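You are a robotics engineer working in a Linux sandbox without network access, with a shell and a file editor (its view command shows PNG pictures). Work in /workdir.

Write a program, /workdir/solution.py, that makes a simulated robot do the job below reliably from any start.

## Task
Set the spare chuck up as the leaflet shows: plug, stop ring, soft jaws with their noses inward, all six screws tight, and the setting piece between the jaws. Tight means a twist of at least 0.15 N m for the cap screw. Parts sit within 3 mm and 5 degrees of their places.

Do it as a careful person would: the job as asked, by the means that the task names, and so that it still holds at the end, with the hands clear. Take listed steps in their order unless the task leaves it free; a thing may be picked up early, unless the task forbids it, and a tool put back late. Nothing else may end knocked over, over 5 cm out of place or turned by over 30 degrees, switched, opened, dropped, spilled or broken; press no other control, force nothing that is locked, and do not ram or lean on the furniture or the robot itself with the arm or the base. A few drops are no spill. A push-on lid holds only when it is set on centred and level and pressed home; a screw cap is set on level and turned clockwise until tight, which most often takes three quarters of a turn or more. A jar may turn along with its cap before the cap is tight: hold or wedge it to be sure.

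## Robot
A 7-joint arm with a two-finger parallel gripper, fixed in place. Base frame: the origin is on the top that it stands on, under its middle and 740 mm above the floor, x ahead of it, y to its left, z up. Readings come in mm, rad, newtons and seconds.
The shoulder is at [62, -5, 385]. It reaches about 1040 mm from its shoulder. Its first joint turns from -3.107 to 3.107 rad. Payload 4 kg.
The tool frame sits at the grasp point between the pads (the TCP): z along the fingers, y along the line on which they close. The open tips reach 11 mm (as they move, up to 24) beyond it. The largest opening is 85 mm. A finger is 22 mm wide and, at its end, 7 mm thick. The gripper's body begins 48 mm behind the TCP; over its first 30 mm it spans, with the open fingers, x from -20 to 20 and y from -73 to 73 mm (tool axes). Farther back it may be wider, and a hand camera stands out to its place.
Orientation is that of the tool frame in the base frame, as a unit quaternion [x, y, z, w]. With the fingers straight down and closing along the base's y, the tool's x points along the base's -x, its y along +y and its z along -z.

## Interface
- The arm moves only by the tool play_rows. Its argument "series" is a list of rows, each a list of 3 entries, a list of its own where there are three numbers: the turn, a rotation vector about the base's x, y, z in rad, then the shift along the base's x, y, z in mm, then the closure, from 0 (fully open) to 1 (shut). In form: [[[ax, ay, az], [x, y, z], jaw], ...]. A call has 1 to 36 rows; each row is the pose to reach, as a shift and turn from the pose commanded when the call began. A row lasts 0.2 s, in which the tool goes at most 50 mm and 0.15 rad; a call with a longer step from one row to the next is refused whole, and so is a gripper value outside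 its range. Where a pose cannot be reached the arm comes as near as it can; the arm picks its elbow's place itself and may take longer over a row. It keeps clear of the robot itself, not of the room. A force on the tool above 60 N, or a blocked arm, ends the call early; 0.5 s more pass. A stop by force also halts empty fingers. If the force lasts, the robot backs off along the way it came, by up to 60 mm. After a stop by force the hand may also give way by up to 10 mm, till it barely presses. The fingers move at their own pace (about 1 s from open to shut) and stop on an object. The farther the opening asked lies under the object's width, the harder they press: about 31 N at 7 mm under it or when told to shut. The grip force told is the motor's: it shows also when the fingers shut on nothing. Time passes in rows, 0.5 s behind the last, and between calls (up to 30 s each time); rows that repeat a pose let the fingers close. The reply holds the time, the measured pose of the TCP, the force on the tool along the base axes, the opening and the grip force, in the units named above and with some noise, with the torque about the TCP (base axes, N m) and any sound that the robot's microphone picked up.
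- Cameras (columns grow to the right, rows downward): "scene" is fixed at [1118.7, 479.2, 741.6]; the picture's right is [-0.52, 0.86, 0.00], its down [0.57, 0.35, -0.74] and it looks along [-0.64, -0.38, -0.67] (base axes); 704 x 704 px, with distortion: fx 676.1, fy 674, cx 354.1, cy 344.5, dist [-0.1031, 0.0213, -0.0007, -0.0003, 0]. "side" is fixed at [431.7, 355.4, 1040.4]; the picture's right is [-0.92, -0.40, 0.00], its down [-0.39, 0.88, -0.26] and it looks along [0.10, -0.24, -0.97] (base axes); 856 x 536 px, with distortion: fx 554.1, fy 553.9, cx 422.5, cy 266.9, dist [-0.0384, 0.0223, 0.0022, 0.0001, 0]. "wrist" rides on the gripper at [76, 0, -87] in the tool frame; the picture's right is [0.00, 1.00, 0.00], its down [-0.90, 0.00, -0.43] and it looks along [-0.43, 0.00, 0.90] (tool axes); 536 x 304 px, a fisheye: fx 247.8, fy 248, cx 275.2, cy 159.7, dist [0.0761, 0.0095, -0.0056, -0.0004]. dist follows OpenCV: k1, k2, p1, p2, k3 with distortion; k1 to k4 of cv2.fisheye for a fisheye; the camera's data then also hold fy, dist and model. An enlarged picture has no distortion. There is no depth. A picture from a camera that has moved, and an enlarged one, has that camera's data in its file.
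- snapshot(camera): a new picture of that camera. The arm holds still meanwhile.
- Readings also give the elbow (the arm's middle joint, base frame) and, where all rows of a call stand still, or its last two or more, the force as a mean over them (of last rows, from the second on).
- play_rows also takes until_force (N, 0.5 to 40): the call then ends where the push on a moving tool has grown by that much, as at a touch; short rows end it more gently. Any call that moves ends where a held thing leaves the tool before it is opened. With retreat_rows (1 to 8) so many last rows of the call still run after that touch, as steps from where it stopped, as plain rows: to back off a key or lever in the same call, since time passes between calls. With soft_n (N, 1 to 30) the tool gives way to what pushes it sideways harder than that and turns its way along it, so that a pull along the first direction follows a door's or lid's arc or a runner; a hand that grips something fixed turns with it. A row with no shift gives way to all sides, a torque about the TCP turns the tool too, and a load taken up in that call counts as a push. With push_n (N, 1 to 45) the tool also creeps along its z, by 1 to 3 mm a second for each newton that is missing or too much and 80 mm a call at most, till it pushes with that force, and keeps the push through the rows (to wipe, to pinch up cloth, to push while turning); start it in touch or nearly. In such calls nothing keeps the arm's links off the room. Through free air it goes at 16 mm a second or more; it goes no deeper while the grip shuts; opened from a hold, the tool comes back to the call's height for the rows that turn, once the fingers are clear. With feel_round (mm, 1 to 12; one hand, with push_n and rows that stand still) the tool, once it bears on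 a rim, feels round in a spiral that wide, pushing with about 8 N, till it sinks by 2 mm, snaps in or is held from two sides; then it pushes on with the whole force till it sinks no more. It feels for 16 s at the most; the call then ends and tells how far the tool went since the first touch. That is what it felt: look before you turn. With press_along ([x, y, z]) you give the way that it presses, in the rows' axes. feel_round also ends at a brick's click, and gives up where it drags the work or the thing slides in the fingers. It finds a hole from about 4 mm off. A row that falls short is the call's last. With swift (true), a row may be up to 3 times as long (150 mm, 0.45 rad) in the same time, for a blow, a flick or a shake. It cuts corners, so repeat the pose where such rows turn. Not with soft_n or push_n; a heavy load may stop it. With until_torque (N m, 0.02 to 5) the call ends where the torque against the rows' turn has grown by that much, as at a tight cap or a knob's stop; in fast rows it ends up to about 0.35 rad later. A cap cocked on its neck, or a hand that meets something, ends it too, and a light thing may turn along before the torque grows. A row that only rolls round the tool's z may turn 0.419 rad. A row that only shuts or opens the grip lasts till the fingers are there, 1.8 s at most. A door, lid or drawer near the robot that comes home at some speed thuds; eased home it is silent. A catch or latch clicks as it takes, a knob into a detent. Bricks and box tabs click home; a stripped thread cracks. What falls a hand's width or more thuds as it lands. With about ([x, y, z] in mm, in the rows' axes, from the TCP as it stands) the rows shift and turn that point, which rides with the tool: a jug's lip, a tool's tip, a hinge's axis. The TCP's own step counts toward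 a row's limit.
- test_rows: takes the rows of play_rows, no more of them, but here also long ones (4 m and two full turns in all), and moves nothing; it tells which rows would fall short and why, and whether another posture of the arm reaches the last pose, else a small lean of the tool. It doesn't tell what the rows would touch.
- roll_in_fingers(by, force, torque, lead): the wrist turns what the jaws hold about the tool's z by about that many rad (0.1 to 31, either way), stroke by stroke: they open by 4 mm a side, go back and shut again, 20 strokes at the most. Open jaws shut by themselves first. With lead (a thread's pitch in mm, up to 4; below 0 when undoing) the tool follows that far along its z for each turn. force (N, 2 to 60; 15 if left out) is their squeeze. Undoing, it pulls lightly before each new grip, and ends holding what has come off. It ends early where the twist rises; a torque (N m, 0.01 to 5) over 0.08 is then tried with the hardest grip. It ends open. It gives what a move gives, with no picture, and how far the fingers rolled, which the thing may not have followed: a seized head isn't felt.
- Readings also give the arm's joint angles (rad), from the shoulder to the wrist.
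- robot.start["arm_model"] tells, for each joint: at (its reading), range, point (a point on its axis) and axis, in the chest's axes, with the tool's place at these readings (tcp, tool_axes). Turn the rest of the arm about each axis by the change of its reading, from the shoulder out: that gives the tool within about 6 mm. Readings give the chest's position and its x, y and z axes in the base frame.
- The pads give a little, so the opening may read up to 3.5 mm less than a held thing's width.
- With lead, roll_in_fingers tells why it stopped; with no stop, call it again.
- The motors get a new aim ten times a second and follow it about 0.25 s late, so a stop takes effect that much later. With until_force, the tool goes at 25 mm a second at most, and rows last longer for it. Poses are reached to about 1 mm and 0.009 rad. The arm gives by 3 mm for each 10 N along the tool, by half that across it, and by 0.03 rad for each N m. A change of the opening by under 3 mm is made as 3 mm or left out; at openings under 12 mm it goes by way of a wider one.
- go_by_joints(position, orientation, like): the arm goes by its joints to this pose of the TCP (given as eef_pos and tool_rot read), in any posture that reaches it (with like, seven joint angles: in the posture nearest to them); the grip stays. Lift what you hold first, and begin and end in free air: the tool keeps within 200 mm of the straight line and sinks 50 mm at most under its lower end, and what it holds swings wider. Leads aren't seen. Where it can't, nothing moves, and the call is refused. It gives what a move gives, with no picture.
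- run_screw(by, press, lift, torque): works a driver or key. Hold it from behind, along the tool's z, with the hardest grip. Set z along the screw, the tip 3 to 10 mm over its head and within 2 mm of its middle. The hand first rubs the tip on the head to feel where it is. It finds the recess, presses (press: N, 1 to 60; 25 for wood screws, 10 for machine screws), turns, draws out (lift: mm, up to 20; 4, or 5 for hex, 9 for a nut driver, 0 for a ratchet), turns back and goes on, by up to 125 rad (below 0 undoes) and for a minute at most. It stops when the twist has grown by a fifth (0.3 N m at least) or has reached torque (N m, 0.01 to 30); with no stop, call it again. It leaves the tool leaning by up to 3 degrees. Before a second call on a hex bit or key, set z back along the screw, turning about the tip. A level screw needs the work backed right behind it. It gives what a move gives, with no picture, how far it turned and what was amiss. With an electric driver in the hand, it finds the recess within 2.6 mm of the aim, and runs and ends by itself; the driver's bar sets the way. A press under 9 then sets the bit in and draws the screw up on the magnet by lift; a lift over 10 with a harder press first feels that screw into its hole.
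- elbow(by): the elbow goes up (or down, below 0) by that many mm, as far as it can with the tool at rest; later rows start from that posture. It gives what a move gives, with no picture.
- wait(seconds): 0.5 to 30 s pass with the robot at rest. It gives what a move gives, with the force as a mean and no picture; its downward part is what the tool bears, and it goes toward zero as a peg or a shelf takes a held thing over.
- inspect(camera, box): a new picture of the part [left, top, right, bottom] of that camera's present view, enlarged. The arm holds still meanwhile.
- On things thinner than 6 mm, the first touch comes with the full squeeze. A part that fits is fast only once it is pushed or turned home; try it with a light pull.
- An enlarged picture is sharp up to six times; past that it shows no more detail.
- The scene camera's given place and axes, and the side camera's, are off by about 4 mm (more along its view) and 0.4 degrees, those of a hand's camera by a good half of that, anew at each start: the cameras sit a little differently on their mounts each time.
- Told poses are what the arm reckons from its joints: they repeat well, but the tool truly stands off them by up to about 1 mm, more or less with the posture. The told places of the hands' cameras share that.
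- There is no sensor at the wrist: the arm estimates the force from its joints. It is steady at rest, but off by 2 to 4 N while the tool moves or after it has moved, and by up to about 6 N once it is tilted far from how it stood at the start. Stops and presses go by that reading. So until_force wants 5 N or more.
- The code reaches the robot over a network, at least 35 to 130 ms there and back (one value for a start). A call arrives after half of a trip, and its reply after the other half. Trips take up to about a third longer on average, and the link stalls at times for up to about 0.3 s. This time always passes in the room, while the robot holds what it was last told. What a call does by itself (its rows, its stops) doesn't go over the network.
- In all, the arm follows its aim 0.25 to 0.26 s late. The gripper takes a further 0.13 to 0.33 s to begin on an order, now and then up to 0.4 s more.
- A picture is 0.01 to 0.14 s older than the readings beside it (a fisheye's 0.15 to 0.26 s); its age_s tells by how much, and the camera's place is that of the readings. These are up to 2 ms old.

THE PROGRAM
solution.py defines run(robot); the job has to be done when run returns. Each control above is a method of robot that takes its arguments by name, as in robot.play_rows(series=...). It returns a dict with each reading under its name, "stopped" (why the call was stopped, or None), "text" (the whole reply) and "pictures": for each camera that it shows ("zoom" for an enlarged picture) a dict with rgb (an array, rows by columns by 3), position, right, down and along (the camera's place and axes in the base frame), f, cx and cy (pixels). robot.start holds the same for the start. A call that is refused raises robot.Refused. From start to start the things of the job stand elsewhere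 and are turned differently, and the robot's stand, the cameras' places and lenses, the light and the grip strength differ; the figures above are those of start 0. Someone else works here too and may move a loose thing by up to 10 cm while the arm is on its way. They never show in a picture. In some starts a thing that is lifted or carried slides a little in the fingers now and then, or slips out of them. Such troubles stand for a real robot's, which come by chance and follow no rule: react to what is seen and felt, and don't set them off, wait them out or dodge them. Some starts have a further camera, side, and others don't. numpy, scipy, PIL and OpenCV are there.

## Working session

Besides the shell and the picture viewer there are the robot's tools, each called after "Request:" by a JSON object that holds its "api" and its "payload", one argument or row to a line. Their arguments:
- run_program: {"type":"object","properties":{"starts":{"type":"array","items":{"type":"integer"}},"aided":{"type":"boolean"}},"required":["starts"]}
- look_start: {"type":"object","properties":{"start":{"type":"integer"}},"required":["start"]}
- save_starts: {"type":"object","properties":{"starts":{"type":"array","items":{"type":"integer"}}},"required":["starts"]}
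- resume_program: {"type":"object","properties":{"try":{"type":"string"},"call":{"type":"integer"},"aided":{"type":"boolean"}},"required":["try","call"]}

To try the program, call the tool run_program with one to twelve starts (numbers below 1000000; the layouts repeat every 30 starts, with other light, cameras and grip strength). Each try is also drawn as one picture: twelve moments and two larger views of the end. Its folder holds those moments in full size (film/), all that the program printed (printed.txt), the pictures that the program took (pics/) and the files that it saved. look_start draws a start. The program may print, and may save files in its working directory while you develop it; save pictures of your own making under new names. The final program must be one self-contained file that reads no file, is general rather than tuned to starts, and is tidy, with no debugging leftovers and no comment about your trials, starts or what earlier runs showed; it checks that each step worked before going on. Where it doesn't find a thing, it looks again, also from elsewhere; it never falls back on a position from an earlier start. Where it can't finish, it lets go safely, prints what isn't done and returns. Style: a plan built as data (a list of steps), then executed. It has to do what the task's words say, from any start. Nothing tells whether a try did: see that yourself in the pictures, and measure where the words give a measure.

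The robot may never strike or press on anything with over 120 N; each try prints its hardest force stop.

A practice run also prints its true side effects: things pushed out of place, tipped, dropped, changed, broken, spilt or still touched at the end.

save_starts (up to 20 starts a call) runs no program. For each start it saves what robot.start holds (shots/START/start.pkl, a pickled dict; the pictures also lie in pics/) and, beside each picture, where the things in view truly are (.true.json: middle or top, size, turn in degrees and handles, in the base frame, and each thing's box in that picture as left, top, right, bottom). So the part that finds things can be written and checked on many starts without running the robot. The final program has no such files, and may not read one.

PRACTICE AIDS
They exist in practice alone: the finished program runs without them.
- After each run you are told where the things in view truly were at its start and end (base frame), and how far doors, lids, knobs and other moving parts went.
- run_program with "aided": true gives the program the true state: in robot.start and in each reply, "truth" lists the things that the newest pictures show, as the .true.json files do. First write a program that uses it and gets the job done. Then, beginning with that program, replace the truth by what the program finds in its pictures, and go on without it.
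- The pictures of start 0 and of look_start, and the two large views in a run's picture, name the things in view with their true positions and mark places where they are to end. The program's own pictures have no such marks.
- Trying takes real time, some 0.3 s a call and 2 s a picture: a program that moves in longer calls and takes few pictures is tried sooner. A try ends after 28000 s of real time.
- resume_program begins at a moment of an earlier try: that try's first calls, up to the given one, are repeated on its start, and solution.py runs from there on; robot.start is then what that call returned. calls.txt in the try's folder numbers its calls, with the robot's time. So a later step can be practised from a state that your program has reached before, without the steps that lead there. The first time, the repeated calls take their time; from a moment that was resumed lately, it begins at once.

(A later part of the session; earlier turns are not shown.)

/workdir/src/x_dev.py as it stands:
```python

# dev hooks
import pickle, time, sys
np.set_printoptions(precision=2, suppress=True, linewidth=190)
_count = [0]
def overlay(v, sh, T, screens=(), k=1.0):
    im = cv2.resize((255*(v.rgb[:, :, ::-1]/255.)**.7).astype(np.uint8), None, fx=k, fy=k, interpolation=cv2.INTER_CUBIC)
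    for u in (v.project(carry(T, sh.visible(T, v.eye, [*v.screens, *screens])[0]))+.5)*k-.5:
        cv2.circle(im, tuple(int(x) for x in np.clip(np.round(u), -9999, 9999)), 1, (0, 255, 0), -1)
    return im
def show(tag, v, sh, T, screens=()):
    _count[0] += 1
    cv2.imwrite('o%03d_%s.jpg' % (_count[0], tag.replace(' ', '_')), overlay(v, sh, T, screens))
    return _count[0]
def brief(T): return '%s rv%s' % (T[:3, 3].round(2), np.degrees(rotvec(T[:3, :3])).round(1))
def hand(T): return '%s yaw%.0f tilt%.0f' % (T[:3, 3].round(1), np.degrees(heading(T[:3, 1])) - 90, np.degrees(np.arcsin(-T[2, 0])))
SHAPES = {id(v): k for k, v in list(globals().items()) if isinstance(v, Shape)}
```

View /workdir/tmp/a.png

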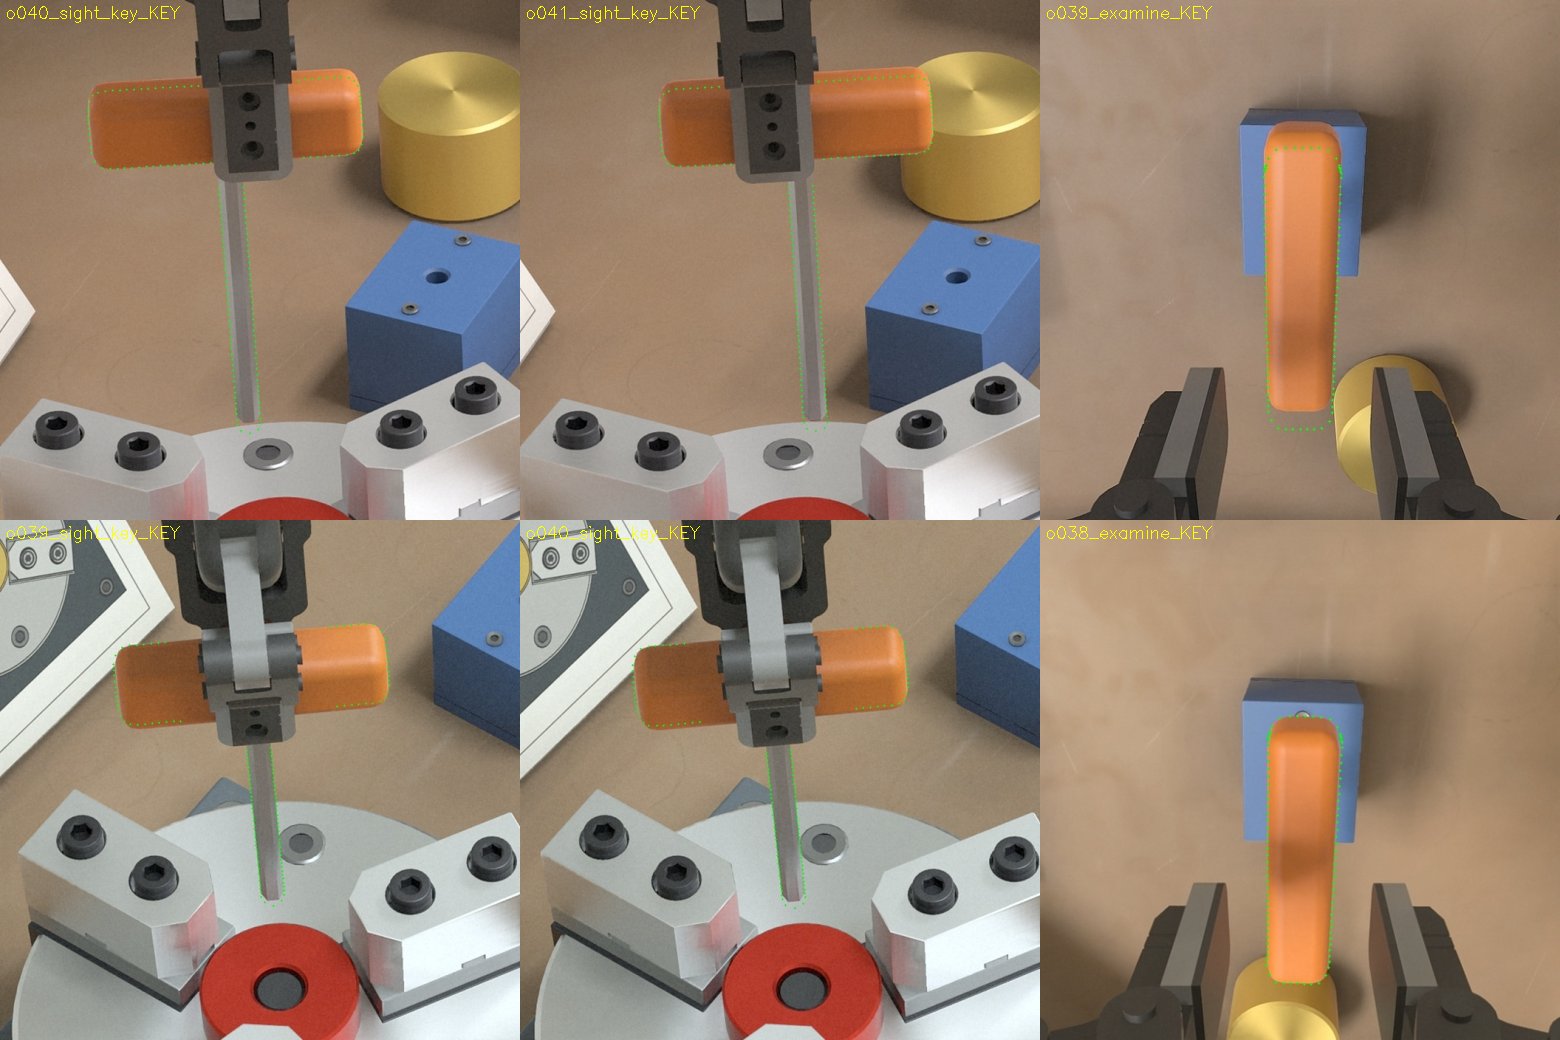

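```bash
cd /workdir && cat build.sh && wc -l src/*.py hooks.py
```

```text
#!/bin/bash
# usage: build.sh dev ["SKIP=(...)"] | final
cd /workdir
case $1 in
 dev) (cat src/[a-w]_*.py src/x_dev.py; echo "$2"; cat hooks.py $3) > solution.py;;
 final) cat src/[a-w]_*.py > solution.py;;
esac
python3 -m py_compile solution.py && wc -l solution.py
  214 src/a_geometry.py
   98 src/b_things.py
  152 src/c_vision.py
  228 src/d_arm.py
  121 src/e_finding.py
  128 src/f_planning.py
  382 src/g_job.py
   17 src/x_dev.py
   75 hooks.py
 1415 total
```

```bash
cd /workdir && cat src/a_geometry.py src/b_things.py
```

```text
"""Sets up the spare chuck: plug, stop ring, soft jaws, six tight screws and the setting piece.

Lengths are in mm and angles in rad. A pose is a 4 x 4 matrix, in the base frame unless it says otherwise.
"""
import functools
import itertools
from collections import namedtuple

import cv2
import numpy as np
from scipy.optimize import least_squares
from scipy.spatial import ConvexHull
from scipy.spatial.transform import Rotation

X, Y, Z = np.eye(3)
DEG = np.pi / 180


class Trouble(Exception):
    """A step did not work."""


# ---------------------------------------------------------------- geometry

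def rot(vector):
    return Rotation.from_rotvec(vector).as_matrix()


def rotvec(matrix):
    return Rotation.from_matrix(matrix).as_rotvec()


def pose(place=(0, 0, 0), axes=np.eye(3)):
    result = np.eye(4)
    result[:3, :3], result[:3, 3] = axes, place
    return result


def level(x, y, z, yaw=0.0):
    return pose((x, y, z), rot(yaw * Z))


def inverse(frame):
    return pose(-frame[:3, :3].T @ frame[:3, 3], frame[:3, :3].T)


def carry(frame, points):
    return np.asarray(points, float) @ frame[:3, :3].T + frame[:3, 3]


def shifted(frame, shift):
    return pose(frame[:3, 3] + shift, frame[:3, :3])


def turned(frame, vector, pivot):
    """The frame turned by a rotation vector about a point."""
    turn = rot(vector)
    return pose(pivot + turn @ (frame[:3, 3] - pivot), turn @ frame[:3, :3])


def between(start, end, share):
    """The pose that lies this share of the way from one pose to another."""
    turn = rotvec(end[:3, :3] @ start[:3, :3].T)
    return pose(start[:3, 3] + share * (end[:3, 3] - start[:3, 3]), rot(share * turn) @ start[:3, :3])


def gap(start, end):
    """The distance and the angle between two poses."""
    return np.linalg.norm(end[:3, 3] - start[:3, 3]), np.linalg.norm(rotvec(end[:3, :3] @ start[:3, :3].T))


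def unit(vector):
    return vector / np.maximum(np.linalg.norm(vector, axis=-1, keepdims=True), 1e-12)


def wrap(angle):
    return (angle + np.pi) % (2 * np.pi) - np.pi


def heading(vector):
    return np.arctan2(vector[1], vector[0])


def towards(angle):
    return np.array([np.cos(angle), np.sin(angle), 0.0])


def swing(start, end):
    """The shortest rotation vector that takes one direction to another."""
    axis = np.cross(start, end)
    return unit(axis) * np.arctan2(np.linalg.norm(axis), np.dot(start, end))


def angle_between(a, b):
    return np.arctan2(np.linalg.norm(np.cross(a, b)), np.dot(a, b))


def apart(a, b):
    """The level distance between two poses."""
    return np.linalg.norm(a[:2, 3] - b[:2, 3])


def box(low, high):
    return np.array(list(itertools.product(*zip(low, high))), float)


def prism(outline, *heights):
    return np.array([(x, y, z) for x, y in outline for z in heights], float)


def lathe(*profile, sides=40):
    """The corners of a turned body with this profile of (radius, height)."""
    return np.array([r * towards(2 * np.pi * k / sides) + z * Z for r, z in profile for k in range(sides)])


def circle(centre, radius, count=24):
    """Points and tangents round a level circle."""
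    spokes = np.array([towards(2 * np.pi * k / count) for k in range(count)])
    return np.asarray(centre, float) + radius * spokes, np.cross(Z, spokes)


def line(start, end, spacing=2.0):
    """Points and tangents along a straight edge."""
    start, end = np.asarray(start, float), np.asarray(end, float)
    count = max(1, int(np.linalg.norm(end - start) / spacing))
    shares = (np.arange(count)[:, None] + 0.5) / count
    return start + shares * (end - start), np.tile(unit(end - start), (count, 1))


class Solid:
    """A convex body, the hull of its corners."""

    def __init__(self, corners, planes=None):
        self.corners = np.asarray(corners, float)
        self.planes = np.unique(ConvexHull(self.corners).equations.round(4), axis=0) if planes is None else planes
        self.low, self.high = self.corners.min(axis=0), self.corners.max(axis=0)

    def at(self, frame):
        return Solid(carry(frame, self.corners), self.planes @ inverse(frame))

    def clearance(self, points):
        """A lower bound for each point's distance from the body, below zero inside it."""
        return (points @ self.planes[:, :3].T + self.planes[:, 3]).max(axis=-1)

    def hides(self, points, eye):
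        """Which of the points lie behind the body, as seen from the eye."""
        heights = points @ self.planes[:, :3].T + self.planes[:, 3] + 0.15
        slopes = (eye - points) @ self.planes[:, :3].T
        crossing = -heights / np.where(np.abs(slopes) < 1e-9, 1e-9, slopes)
        enters = np.where(slopes < 0, crossing, 0).max(axis=1)
        leaves = np.where(slopes >= 0, crossing, 1).min(axis=1)
        return np.maximum(enters, 0) < leaves

    def edges(self, spacing):
        """Points along the edges, their tangents and the normals of the two faces that meet there."""
        hull, found = ConvexHull(self.corners), []
        for face, neighbours in enumerate(hull.neighbors):
            for corner, other in enumerate(neighbours):
                normals = hull.equations[[face, other], :3]
                if face < other and normals[0] @ normals[1] < 0.9999:
                    points, tangents = line(*hull.points[np.delete(hull.simplices[face], corner)], spacing)
                    found.append(np.hstack([points, tangents, np.tile(normals.ravel(), (len(points), 1))]))
        return np.vstack(found)


def unhidden(points, eye, screens):
    """Which of the points can be seen from the eye past all the screens."""
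    free = np.ones(len(points), bool)
    low, high = points.min(axis=0, initial=np.inf).clip(max=eye), points.max(axis=0, initial=-np.inf).clip(min=eye)
    for screen in screens:
        if (screen.low < high).all() and (screen.high > low).all():
            free[free] = ~screen.hides(points[free], eye)
    return free


def clearance(points, bodies, enough=20.0):
    """The least distance of the points from the bodies, up to what is enough."""
    low, high = points.min(axis=0) - enough, points.max(axis=0) + enough
    for body in bodies:
        if (body.low < high).all() and (body.high > low).all():
            near = points[((points > body.low - enough) & (points < body.high + enough)).all(axis=1)]
            enough = body.clearance(near).min(initial=enough)
    return enough


class Shape:
    """What a thing looks like: convex bodies, and marks such as the rims of holes on faces that look up or down."""

    def __init__(self, bodies, marks=(), under=(), spacing=2.0, creases=True, outlined=None):
        self.solids = [Solid(body) for body in bodies]
        rows = [solid.edges(spacing) for solid in self.solids[:outlined]]
        plain = sum(len(row) for row in rows)
        for normal, group in ((Z, marks), (-Z, under)):
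            rows += [np.hstack([p, t, np.tile(normal, (len(p), 2))]) for p, t in group]
        self.points, self.tangents, self.first, self.second = np.hsplit(np.vstack(rows), 4)
        self.drawn = creases & ((self.first * self.second).sum(axis=1) < 0.8)
        self.drawn[plain:] = True
        self.corners = np.vstack([solid.corners for solid in self.solids])
        self.middle = (self.corners.min(axis=0) + self.corners.max(axis=0)) / 2
        self.radius = np.linalg.norm(self.corners - self.middle, axis=1).max()

    def bodies(self, place):
        return [solid.at(place) for solid in self.solids]

    def visible(self, place, eye, screens=()):
        """The edge points and tangents that show from the eye; screens are bodies that may be in the way."""
        own_eye = carry(inverse(place), eye)
        sight = own_eye - self.points
        first, second = (self.first * sight).sum(axis=1) > 0, (self.second * sight).sum(axis=1) > 0
        shown = (first != second) | (self.drawn & first)
        points, tangents = self.points[shown], self.tangents[shown]
        free = unhidden(carry(place, points), eye, [*self.bodies(place), *screens])
        return points[free], tangents[free]


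# ---------------------------------------------------------------- the things of the job

FACE, MASTER_TOP, JAW_TOP = 70.0, 79.0, 107.0      # heights on the chuck
JAW_RADIUS = 58.0                                  # from the chuck's axis to the middle of a seated jaw
JAW_HOLES = (-12.0, 16.0)                          # along a jaw, whose nose points to -x
THIRDS = [2 * np.pi * k / 3 for k in range(3)]
BLOCK_HOLES = [(x, y) for x in (-32, 0, 32) for y in (-18, 18)]
HOLE_FLOOR = 6.0                                   # of the holes in the screw block and in the key's stand


def thrice(marks):
    return [(points @ rot(third * Z).T, tangents @ rot(third * Z).T) for third in THIRDS for points, tangents in marks]


def arc(radius, height, start, end):
    points, tangents = circle((0, 0, height), radius, 90)
    kept = slice(round(start / 4), round(end / 4))
    return points[kept], tangents[kept]


def rounded_box(low, high, radius):
    bulges = [unit(np.array(way, float)) for way in itertools.product((0, 1), repeat=3) if any(way)]
    return np.vstack([box(np.add(low, radius * (1 - bulge)), np.subtract(high, radius * (1 - bulge))) for bulge in bulges])


CHUCK_BODIES = [lathe((85, 10), (85, FACE - 2), (83, FACE))] + [
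    box((JAW_RADIUS - 30, -15, FACE), (JAW_RADIUS + 30, 15, MASTER_TOP)) @ rot(third * Z).T for third in THIRDS]
CHUCK_MARKS = ([circle((JAW_RADIUS + x, 0, MASTER_TOP), 4.0, 20) for x in JAW_HOLES]
               + [line((JAW_RADIUS + a, y, MASTER_TOP), (JAW_RADIUS + b, y, MASTER_TOP), 3)
                  for y in (-15, 15) for a, b in ((-28, -3), (8, 29))]
               + [line((JAW_RADIUS + 30, 5 * y, MASTER_TOP), (JAW_RADIUS + 30, 15 * y, MASTER_TOP), 3) for y in (-1, 1)]
               + [circle((-66.1, 0, FACE + 0.5), 3.85, 16), arc(83, FACE, 20, 100)])
CHUCK = Shape(CHUCK_BODIES, thrice(CHUCK_MARKS + [arc(24, FACE, 0, 120)]), outlined=0)
PLATE = Shape([box((-100, -100, 0), (100, 100, 10)), CHUCK_BODIES[0]], spacing=5)
BLOCK = Shape([box((-57, -32, 0), (57, 32, 22))], spacing=3)
KEY_STAND = Shape([box((-28, -22, 0), (28, 22, 40))], [circle((0, 0, 40), 4.6, 20)])
PLUG = Shape([lathe((22.5, 0), (23, 0.5), (23, 15.5), (22.5, 16)), lathe((8, 16), (8, 29), (7, 30), sides=24)])
RING = Shape([lathe((24, 0), (25, 1), (25, 15), (24, 16))], [circle((0, 0, 16), 9.3)], [circle((0, 0, 0), 9.3)])
JAW = Shape([prism([(30, -15), (30, 15), (-22, 15), (-30, 7), (-30, -7), (-22, -15)], 0, 28)],
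            [circle((x, 0, 28), 7.8) for x in JAW_HOLES], [circle((x, 0, 0), 4.5, 16) for x in JAW_HOLES])
SCREW = Shape([lathe((6.5, 25), (6.5, 32.3), (5.8, 33), sides=32), lathe((3.3, 0), (4, 0.7), (4, 25), sides=24)],
              [circle((0, 0, 33), 3.3, 18)], spacing=1.0)
PIECE = Shape([lathe((26, 0), (27.5, 1.5), (27.5, 38.5), (26, 40))])
KEY = Shape([rounded_box((-38, -9, 98), (38, 9, 116), 4), lathe((3.46, 0), (3.46, 98), sides=6)], creases=False)

# The leaflet is a leaning board; its origin lies in the middle of its lower edge.
LEAFLET = Solid([(x, y, z) for x in (-215, 215) for y, z in ((-4, 0), (130, 268), (195, 0))])
LEAFLET_SPOTS = [(colour, np.array([(x, z / 2, z) for x, z in spots])) for colour, spots in (
    ("brass", [(-50, 66), (-60, 64), (-40, 64), (152, 57), (-15, 112), (51, 81)]),
    ("red", [(50, 184), (36, 184), (64, 184), (85, 231)]),
    ("steel", [(x, z) for x in range(-200, 201, 40) for z in (5, 120)]))] + [
    ("bench", np.array([(x, -10, 0) for x in range(-200, 201, 20)]))]

# The pads close on `point` of a thing across `width`, with their lowest corner `depth` below that point.
# `ways` are the headings of the closing line on the thing as it rests, or None where any will do.
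Grip = namedtuple("Grip", "point width depth ways")
ACROSS, ALONG = (np.pi / 2, -np.pi / 2), (0, np.pi)


class Stance:
    """One way in which a thing rests; `turns` counts the turns about the vertical that leave its look as it was."""

    def __init__(self, name, shape, colour, turns, grips=(), tipped=(0, 0, 0), floor=0.0):
        self.name, self.shape, self.colour, self.turns, self.grips = name, shape, colour, turns, grips
        self.upright = not any(tipped)
        corners = shape.corners @ rot(tipped).T
        low, high = corners.min(axis=0), corners.max(axis=0)
        self.rest = pose((*-(low + high)[:2] / 2, floor - low[2]), rot(tipped))
        self.half = (high - low)[:2] / 2
        self.top = self.seen_from_above()
        spokes = circle((0, 0, 0), 1)[0]
        reach = (carry(self.rest, shape.corners) @ spokes.T).max(axis=0)[:, None]
        self.rim = spokes * (1.2 * reach + 3) + self.top[:, 2].mean() * Z
        self.ground = spokes * (reach + 25)

    def seen_from_above(self):
        """Points spread over the upper surface."""
        points = np.array([(x, y, 0) for x in np.linspace(-0.8, 0.8, 7) * self.half[0] for y in np.linspace(-0.7, 0.7, 5) * self.half[1]])
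        heights = np.arange(300, 0, -0.5)
        plumb = carry(inverse(self.rest), points[:, None] + heights[:, None] * Z)
        inside = np.any([solid.clearance(plumb) < -0.3 for solid in self.shape.solids], axis=0)
        return (points + heights[inside.argmax(axis=1)][:, None] * Z)[inside.any(axis=1)]


CHUCK_BODY = Stance("chuck", Shape(CHUCK_BODIES[:1], spacing=5), "steel", np.inf, floor=10)
WHOLE_CHUCK = Stance("chuck", CHUCK, "steel", 3, floor=10)
BASE_PLATE = Stance("base plate", PLATE, "black", 4)
FIXTURES = [Stance("screw block", BLOCK, "blue", 2), Stance("key stand", KEY_STAND, "blue", 2)]
STANCES = [
    Stance("key", KEY, "orange", 2, [Grip((0, 0, 107), 18, 13, ACROSS)], floor=HOLE_FLOOR),
    Stance("setting piece", PIECE, "brass", np.inf, [Grip((0, 0, 32), 55, 9, None)]),
    Stance("stop ring", RING, "red", np.inf, [Grip((0, 0, 11), 50, 6, None)]),
    Stance("soft jaw", JAW, "steel", 1, [Grip((1, 0, 18), 30, 12, ACROSS), Grip((0, 0, 20), 60, 9, ALONG)]),
    Stance("plug", PLUG, "black", np.inf, [Grip((0, 0, 24), 16, 6.5, None)]),
    Stance("screw", SCREW, "black", 1, [Grip((0, 0, 29), 13, 5, ACROSS)], tipped=(0, 83 * DEG, 0)),
]
SCREW_IN_BLOCK = Stance("screw", SCREW, "black", np.inf, [Grip((0, 0, 29.5), 13, 5, None)], floor=HOLE_FLOOR)
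```

```bash
cd /workdir && cat src/c_vision.py src/d_arm.py
```

```text
# ---------------------------------------------------------------- pictures

def camera_pose(picture):
    axes = np.array([picture["right"], picture["down"], picture["along"]]).T
    return pose(picture["position"], rot(rotvec(axes)))


def raw_pixels(picture, points):
    """Where points, given in the camera's frame, lie in its own distorted picture."""
    matrix = np.array([[picture["f"], 0, picture["cx"]], [0, picture.get("fy", picture["f"]), picture["cy"]], [0, 0, 1]])
    project = cv2.fisheye.projectPoints if picture.get("model") == "fisheye" else cv2.projectPoints
    distortion = np.array(picture.get("dist", np.zeros(4)), float)
    return project(np.reshape(points, (-1, 1, 3)), np.zeros(3), np.zeros(3), matrix, distortion)[0].reshape(-1, 2)


def sample(image, pixels):
    flat = np.ascontiguousarray(pixels, np.float32).reshape(-1, pixels.shape[-2], 2)
    values = cv2.remap(image, flat, None, cv2.INTER_LINEAR, borderMode=cv2.BORDER_REPLICATE)
    return values.reshape(pixels.shape[:-1] + image.shape[2:])


class View:
    """A picture without distortion, with the pose of its camera and the parts of the hand that hide things in it."""

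    def __init__(self, picture):
        self.pose, self.screens = camera_pose(picture), []
        self.focal = np.array([picture["f"], picture.get("fy", picture["f"])])
        self.centre = np.array([picture["cx"], picture["cy"]]) - 0.5
        self.rgb = np.ascontiguousarray(picture["rgb"])
        if "dist" in picture:
            matrix = np.vstack([np.c_[np.diag(self.focal), self.centre], Z])
            self.rgb = cv2.undistort(self.rgb, matrix, np.array(picture["dist"], float))
        self.size = np.array(self.rgb.shape[1::-1])
        self.tones = cv2.GaussianBlur(16 * np.sqrt(self.rgb.astype(np.float32)), (0, 0), 0.9)

    def colours(self):
        return colour_map(self)

    @property
    def eye(self):
        return self.pose[:3, 3]

    def project(self, points):
        local = (points - self.eye) @ self.pose[:3, :3]
        return local[..., :2] / np.maximum(local[..., 2:], 1.0) * self.focal + self.centre

    def on_plane(self, pixels, height):
        rays = np.c_[(pixels - self.centre) / self.focal, np.ones(len(pixels))] @ self.pose[:3, :3].T
        return self.eye + rays * (height - self.eye[2]) / np.minimum(rays[:, 2:], -1e-3)

    def shows(self, pixels, margin=2):
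        return ((pixels > margin) & (pixels < self.size - 1 - margin)).all(axis=-1)

    def scale(self, point):
        """Pixels to the mm at that point."""
        return self.focal[0] / max((point - self.eye) @ self.pose[:3, 2], 1.0)

    def normals(self, points, tangents):
        along = unit(self.project(points + 0.1 * tangents) - self.project(points))
        return along[..., ::-1] * (-1, 1)

    def edge_field(self, blur):
        """For each pixel a tensor that gives the strength, up to about 1, of an edge in any direction."""
        smooth = cv2.GaussianBlur(self.tones, (0, 0), max(0.5 * blur, 0.3))
        gx, gy = (cv2.Sobel(smooth, cv2.CV_32F, *order, scale=max(blur, 2.0) / 16) for order in ((1, 0), (0, 1)))
        tensor = np.dstack([(gx * gx).sum(axis=2), (gx * gy).sum(axis=2), (gy * gy).sum(axis=2)])
        return tensor / (tensor[..., :1] + tensor[..., 2:] + 12.0 ** 2)

    def nearest_edges(self, points, tangents, reach):
        """Searches across each model edge; gives the pixel found, the normal, and whether an edge is there."""
        pixels, normals = self.project(points), self.normals(points, tangents)
        count = max(4, int(2 * reach * self.scale(points.mean(axis=0))))
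        steps = 0.5 * np.arange(-count - 2, count + 3)
        across = pixels[:, None] + steps[:, None] * normals[:, None]
        along = (normals[:, ::-1] * (1, -1))[:, None]
        profile = sum(sample(self.tones, across + side * along) for side in (-1.5, 0, 1.5)) / 3
        slope = np.linalg.norm(profile[:, 2:] - profile[:, :-2], axis=2)
        before, peak, after, steps = slope[:, :-2], slope[:, 1:-1], slope[:, 2:], steps[2:-2]
        worth = np.where((peak >= before) & (peak > after), np.sqrt(peak), 0) * (1 - 0.6 * (steps / steps[-1]) ** 2)
        best = np.arange(len(points)), worth.argmax(axis=1)
        bend = np.minimum(before[best] - 2 * peak[best] + after[best], -1e-6)
        offset = steps[best[1]] + np.clip(0.25 * (before[best] - after[best]) / bend, -0.5, 0.5)
        found = (worth[best] > 0) & (peak[best] > 2.5) & self.shows(pixels)
        return pixels + offset[:, None] * normals, normals, found


Fit = namedtuple("Fit", "pose quality")
ON_A_TOP = np.array([20, 20, 0.01, 0.0005, 0.0005, 0.5])


def best_guesses(view, shape, guesses, shifts, blur, screens=(), keep=3):
    """Tries each guessed pose at each shift and gives those whose edges fall best on the picture's."""
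    field = view.edge_field(blur * view.scale(carry(guesses[0], shape.middle)))
    ranked = []
    for guess in guesses:
        points, tangents = shape.visible(guess, view.eye, [*view.screens, *screens])
        if len(points) < 8:
            continue
        stride = 1 + len(points) // 160
        points, tangents = carry(guess, points[::stride]), tangents[::stride] @ guess[:3, :3].T
        u, v = view.normals(points, tangents).T
        pixels = view.project(points + shifts[:, None])
        tensor = sample(field, pixels)
        across = tensor[..., 0] * u * u + 2 * tensor[..., 1] * u * v + tensor[..., 2] * v * v
        scores = ((1.5 * across - 0.5 * (tensor[..., 0] + tensor[..., 2])) * view.shows(pixels)).mean(axis=1)
        ranked.append((scores.max(), shifted(guess, shifts[scores.argmax()])))
    return [guess for _, guess in sorted(ranked, key=lambda entry: -entry[0])[:keep]]


def grid(first, second, reach, step):
    """Shifts that cover a disc in the plane of two directions."""
    steps = step * np.arange(-int(reach / step), int(reach / step) + 1)
    return np.array([a * first + b * second for a in steps for b in steps if np.hypot(a, b) <= reach + 1e-6])


def softened(misses, scale):
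    """Residuals in which stray edges count for little."""
    return np.sign(misses) * scale * np.sqrt(np.log1p((misses / scale) ** 2))


def refine(views, shape, guess, freedom=ON_A_TOP, axes=np.eye(3), screens=(), reaches=(2.0, 1.2, 0.7, 0.5)):
    """Fits the shape's edges to the pictures. Freedom: how far it may shift along and turn about the axes."""
    pivot = carry(guess, shape.middle)
    grain = max(1.0, 3.0 / max(view.scale(pivot) for view in views))
    change, quality = np.zeros(6), 0.0

    def moved(by):
        return shifted(turned(guess, axes @ by[3:], pivot), axes @ by[:3])

    for reach in reaches:
        place, matches, expected = moved(change), [], 0
        for view in views:
            points, tangents = shape.visible(place, view.eye, [*view.screens, *screens])
            if len(points):
                pixels, normals, found = view.nearest_edges(carry(place, points), tangents @ place[:3, :3].T, reach * grain)
                matches.append((view, points[found], pixels[found], normals[found] / view.scale(pivot)))
                expected += len(points)
        if sum(len(match[1]) for match in matches) < 10:
            return Fit(place, 0.0)

        def misses(by):
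            frame = moved(by)
            return np.concatenate([((view.project(carry(frame, points)) - pixels) * normals).sum(axis=1)
                                   for view, points, pixels, normals in matches])

        change = least_squares(lambda by: np.append(softened(misses(by), 0.25 * reach * grain), 0.4 * by / freedom), change,
                               x_scale=[1, 1, 1, 0.03, 0.03, 0.03], max_nfev=8).x
        quality = (np.abs(misses(change)) < 0.25 * grain).sum() / expected
    return Fit(moved(change), quality)


# ---------------------------------------------------------------- the arm

FINGERS_DOWN = np.diag([-1.0, 1.0, -1.0])
ROBOT_STAND = [box((-112, -127, 66), (112, 217, 102)), lathe((112, 0), (112, 70), sides=16),
               lathe((52, 100), (52, 440), sides=12) + (60, 0, 0), lathe((55, 100), (55, 1200), sides=12) + (-50, 165, 0)]


def tip_reach(opening):
    """How far the finger tips stand beyond the TCP; they swing on links of 57 mm."""
    return np.sqrt(57.15 ** 2 - (opening / 2 - 5) ** 2) - 32.7


def hand_axes(yaw, tilt=0.0):
    """Fingers down and the camera looking along yaw; a tilt leans the fingers to the camera's side."""
    return rot(yaw * Z) @ FINGERS_DOWN @ rot(tilt * Y)


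def skin(low, high, spacing):
    """Points on the faces of a box."""
    ticks = [np.linspace(a, b, int(np.ceil(abs(b - a) / spacing)) + 1) for a, b in zip(low, high)]
    points = np.array(list(itertools.product(*ticks)))
    return points[((points == low) | (points == high)).any(axis=1)]


HAND_BODY = np.vstack([skin((-20, -73, -80), (20, 73, -48), 16), skin((-44, -24, -115), (-20, 24, -70), 14),
                       skin((64, -15, -120), (100, 15, -82), 13), skin((30, -48, -175), (74, 48, -140), 16),
                       lathe(*[(41, z) for z in range(-92, -210, -14)], sides=16),
                       lathe(*[(52, z) for z in range(-210, -340, -30)], sides=12)])
PAD = np.vstack([skin((-11, 0, -18), (11, 7, 0), 5.5), skin((-12, 0, -38), (12, 12, -22), 8)])
KNUCKLE = skin((-19, 2, -62), (19, 31, -41), 12)


def hand_points(opening):
    """Points all over the hand, in the tool frame."""
    finger = np.vstack([PAD, KNUCKLE]) + (0, opening / 2, tip_reach(opening))
    return np.vstack([finger, finger * (1, -1, 1), HAND_BODY])


def hand_screens(opening, tool):
    """The fingers and the palm as bodies that hide things from a camera."""
    finger = np.vstack([box((-11.5, 0.1, -38), (11.5, 7.5, 0.5)), box((-13, 3, -50), (13, 14, -30))]) + (0, opening / 2, tip_reach(opening))
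    return [Solid(carry(tool, corners)) for corners in (finger, finger * (1, -1, 1), box((-20, -73, -110), (20, 73, -48)))]


class Linkage:
    """The arm as shoulder, elbow and wrist, for planning."""

    def __init__(self, start):
        model = start["arm_model"]
        points = np.array(model["point"])
        self.shoulder = start["chest position"] + points[0] * (1, 1, 0) + points[1] * Z
        self.upper, self.fore, self.hand = (np.linalg.norm(b - a) for a, b in
                                            ((points[1], points[3]), (points[3], points[5]), (points[5], model["tcp"])))
        self.low, self.high = np.array(model["range"]).T

    def forward(self, joints):
        upper = Rotation.from_euler("ZY", joints[:2]).as_matrix()
        fore = upper @ Rotation.from_euler("ZY", (-joints[2], joints[3])).as_matrix()
        hand = fore @ Rotation.from_euler("ZYZ", (-joints[4], joints[5], np.pi - joints[6])).as_matrix()
        return pose(self.shoulder + self.upper * upper[:, 2] + self.fore * fore[:, 2] + self.hand * hand[:, 2], hand)

    def posture(self, tool, spare=3.0):
        """Joint angles for the pose with the elbow as nearly on top as may be, or None if it is out of reach."""
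        wrist = tool[:3, 3] - self.hand * tool[:3, 2] - self.shoulder
        span = np.linalg.norm(wrist)
        longest, shortest = (np.hypot(self.upper + self.fore * np.cos(bend), self.fore * np.sin(bend))
                             for bend in (self.low[3], self.high[3]))
        if not shortest + spare < span < longest - spare:
            return None
        bend = np.arccos((span ** 2 - self.upper ** 2 - self.fore ** 2) / (2 * self.upper * self.fore))
        lift = np.arctan2(self.fore * np.sin(bend), self.upper + self.fore * np.cos(bend))
        on_top = rot(lift * unit(np.cross(wrist, Z))) @ unit(wrist)
        for swivel in (0, 0.25, -0.25, 0.5, -0.5):
            elbow = rot(swivel * unit(wrist)) @ on_top
            first = heading(elbow), angle_between(Z, elbow)
            upper = Rotation.from_euler("ZY", first).as_matrix()
            third = -heading(upper.T @ (wrist - self.upper * elbow))
            rest = (upper @ Rotation.from_euler("ZY", (-third, bend)).as_matrix()).T @ tool[:3, :3]
            fifth, sixth = heading(rest[:, 2]), angle_between(Z, rest[:, 2])
            if abs(fifth) > np.pi / 2:
                fifth, sixth = wrap(fifth + np.pi), -sixth
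            last = heading((Rotation.from_euler("ZY", (fifth, sixth)).as_matrix().T @ rest)[:, 0])
            joints = np.array([*first, third, bend, -fifth, sixth, wrap(np.pi - last)])
            margin = np.array([0.1, 0.1, 0.1, 0, 0.1, 0.1, 0.2])
            if (joints > self.low + margin).all() and (joints < self.high - margin).all():
                return joints
        return None


class Arm:
    """Moves to absolute poses and takes pictures."""

    def __init__(self, robot):
        self.robot = robot
        self.linkage = Linkage(robot.start)
        self.cameras = robot.start["pictures"]
        self.take(robot.start)
        self.aim = self.tool
        self.mount = self.told_mount = inverse(self.tool) @ camera_pose(self.cameras["wrist"])
        self.closure = 1 - min(self.opening / 85, 1)
        self.corrections = {camera: np.zeros(3) for camera in self.cameras if camera != "wrist"}

    def take(self, reading):
        self.reading = reading
        self.tool = pose(reading["eef_pos"], Rotation.from_quat(reading["tool_rot"]).as_matrix())
        self.joints = np.array(reading["joint angles"])
        self.opening = reading["grip_width"]
        self.settled = False

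    def call(self, control, aim, **arguments):
        """Runs a control; the aim is the pose that it leaves commanded. Gives the reason if it was stopped."""
        try:
            self.take(getattr(self.robot, control)(**arguments))
        except self.robot.Refused as refusal:
            raise Trouble(f"the robot refused {control}: {refusal}") from None
        self.aim = self.tool if self.reading["stopped"] else aim
        return self.reading["stopped"]

    def play(self, poses, rests=0, **options):
        """Goes through the poses, one to a row, and stays at the last one for some more rows."""
        poses = poses + poses[-1:] * rests
        for first in range(0, len(poses), 36):
            part, rows, turn = poses[first:first + 36], [], np.zeros(3)
            for frame in part:
                short = rotvec(frame[:3, :3] @ self.aim[:3, :3].T)
                turn = min(short, short - 2 * np.pi * unit(short), key=lambda way: np.linalg.norm(way - turn))
                rows.append([turn.tolist(), (frame[:3, 3] - self.aim[:3, 3]).tolist(), self.closure])
            stopped = self.call("play_rows", part[-1], series=rows, **options)
            if stopped:
                return stopped
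        self.settled = rests > 0
        return None

    def move(self, *goals, speed=150, **options):
        """Goes straight from each pose to the next."""
        poses = []
        for start, goal in zip((self.aim, *goals), goals):
            distance, angle = gap(start, goal)
            count = int(np.ceil(max(distance / (0.2 * speed), angle / 0.1, 1)))
            poses += [between(start, goal, row / count) for row in range(1, count + 1)]
        return self.play(poses, **options)

    def feel_to(self, *goals, force=8, speed=25):
        """Goes slowly, up to a touch on the last stretch; tells whether there was one."""
        start, goal = (self.aim, *goals)[-2:]
        stopped = self.move(*goals, speed=speed, until_force=force)
        if stopped:
            way = goal[:3, 3] - start[:3, 3]
            on_line = between(start, goal, (self.tool[:3, 3] - start[:3, 3]) @ way / (way @ way))
            if gap(on_line, self.tool)[0] < 1.5:
                self.aim = on_line
        return bool(stopped)

    def swing_to(self, goal, joints, halvings=2):
        """Goes by the joints, and in shorter stretches where the robot refuses the whole."""
        quaternion = Rotation.from_matrix(goal[:3, :3]).as_quat()
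        try:
            return self.call("go_by_joints", goal, position=goal[:3, 3].tolist(), orientation=quaternion.tolist(), like=joints.tolist())
        except Trouble:
            if not halvings:
                raise
        middle = (self.joints + joints) / 2
        return self.swing_to(self.linkage.forward(middle), middle, halvings - 1) or self.swing_to(goal, joints, halvings - 1)

    def grip(self, opening):
        self.closure = float(np.clip(1 - opening / 85, 0, 1))
        self.call("play_rows", self.aim, series=[[[0, 0, 0], [0, 0, 0], self.closure]])
        self.settled = True

    def rest(self):
        self.call("wait", self.aim, seconds=0.5)
        self.settled = True

    def view(self, picture, camera):
        """The picture with the best known pose of its camera."""
        view = View(picture)
        if camera == "wrist":
            view.tool = self.tool = pose(self.tool[:3, 3], view.pose[:3, :3] @ self.told_mount[:3, :3].T)
            view.pose, view.screens = self.tool @ self.mount, hand_screens(self.opening, self.tool)
        else:
            view.pose = shifted(view.pose, self.corrections[camera])
        return view

    def snapshot(self, camera):
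        return self.view(self.robot.snapshot(camera=camera)["pictures"][camera], camera)

    def look(self, point, radius, camera="wrist"):
        """An enlarged picture of a ball round the point, or of the nearest place that the camera sees."""
        picture = self.cameras[camera]
        if not self.settled:
            self.rest()
        frame = self.tool @ self.mount if camera == "wrist" else shifted(camera_pose(picture), self.corrections[camera])
        local, size = carry(inverse(frame), point), np.array(picture["rgb"].shape[1::-1])
        pixel = np.clip(raw_pixels(picture, local)[0], 0, size)
        half = max(picture["f"] * np.arctan2(radius, np.linalg.norm(local)), 30)
        edges = *np.maximum(pixel - half, 0), *np.minimum(pixel + half, size)
        return self.view(self.robot.inspect(camera=camera, box=[int(edge) for edge in edges])["pictures"]["zoom"], camera)


def calibrate(views, chuck, mount):
    """Fits the chuck's pose and the true place of the hand's camera to pictures from several sides."""
    freedom = np.array([20, 20, 0.02, 0.004, 0.004, 0.5, 3, 3, 3, 0.006, 0.006, 0.006])
    change = np.zeros(12)

    def apply(by):
        true_mount = mount @ pose(by[6:9], rot(by[9:]))
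        for view in views:
            view.pose = view.tool @ true_mount
        return shifted(turned(chuck, by[3:6], carry(chuck, FACE * Z)), by[:3]), true_mount

    for reach in (4.0, 3.0, 2.0, 1.2, 0.8, 0.8):
        place, matches, expected = apply(change)[0], [], 0
        for view in views:
            points, tangents = CHUCK.visible(place, view.eye)
            pixels, normals, found = view.nearest_edges(carry(place, points), tangents @ place[:3, :3].T, reach)
            matches.append((view, points[found], pixels[found], normals[found] / view.scale(carry(place, FACE * Z))))
            expected += len(points)

        def misses(by):
            frame = apply(by)[0]
            return np.concatenate([((view.project(carry(frame, points)) - pixels) * normals).sum(axis=1)
                                   for view, points, pixels, normals in matches])

        change = least_squares(lambda by: np.append(softened(misses(by), 0.25 * reach), 0.4 * by / freedom), change,
                               x_scale=[1, 1, 1, 0.01, 0.01, 0.01] * 2, max_nfev=10).x
    quality = (np.abs(misses(change)) < 0.4).sum() / expected
    return (*apply(change), quality)
```

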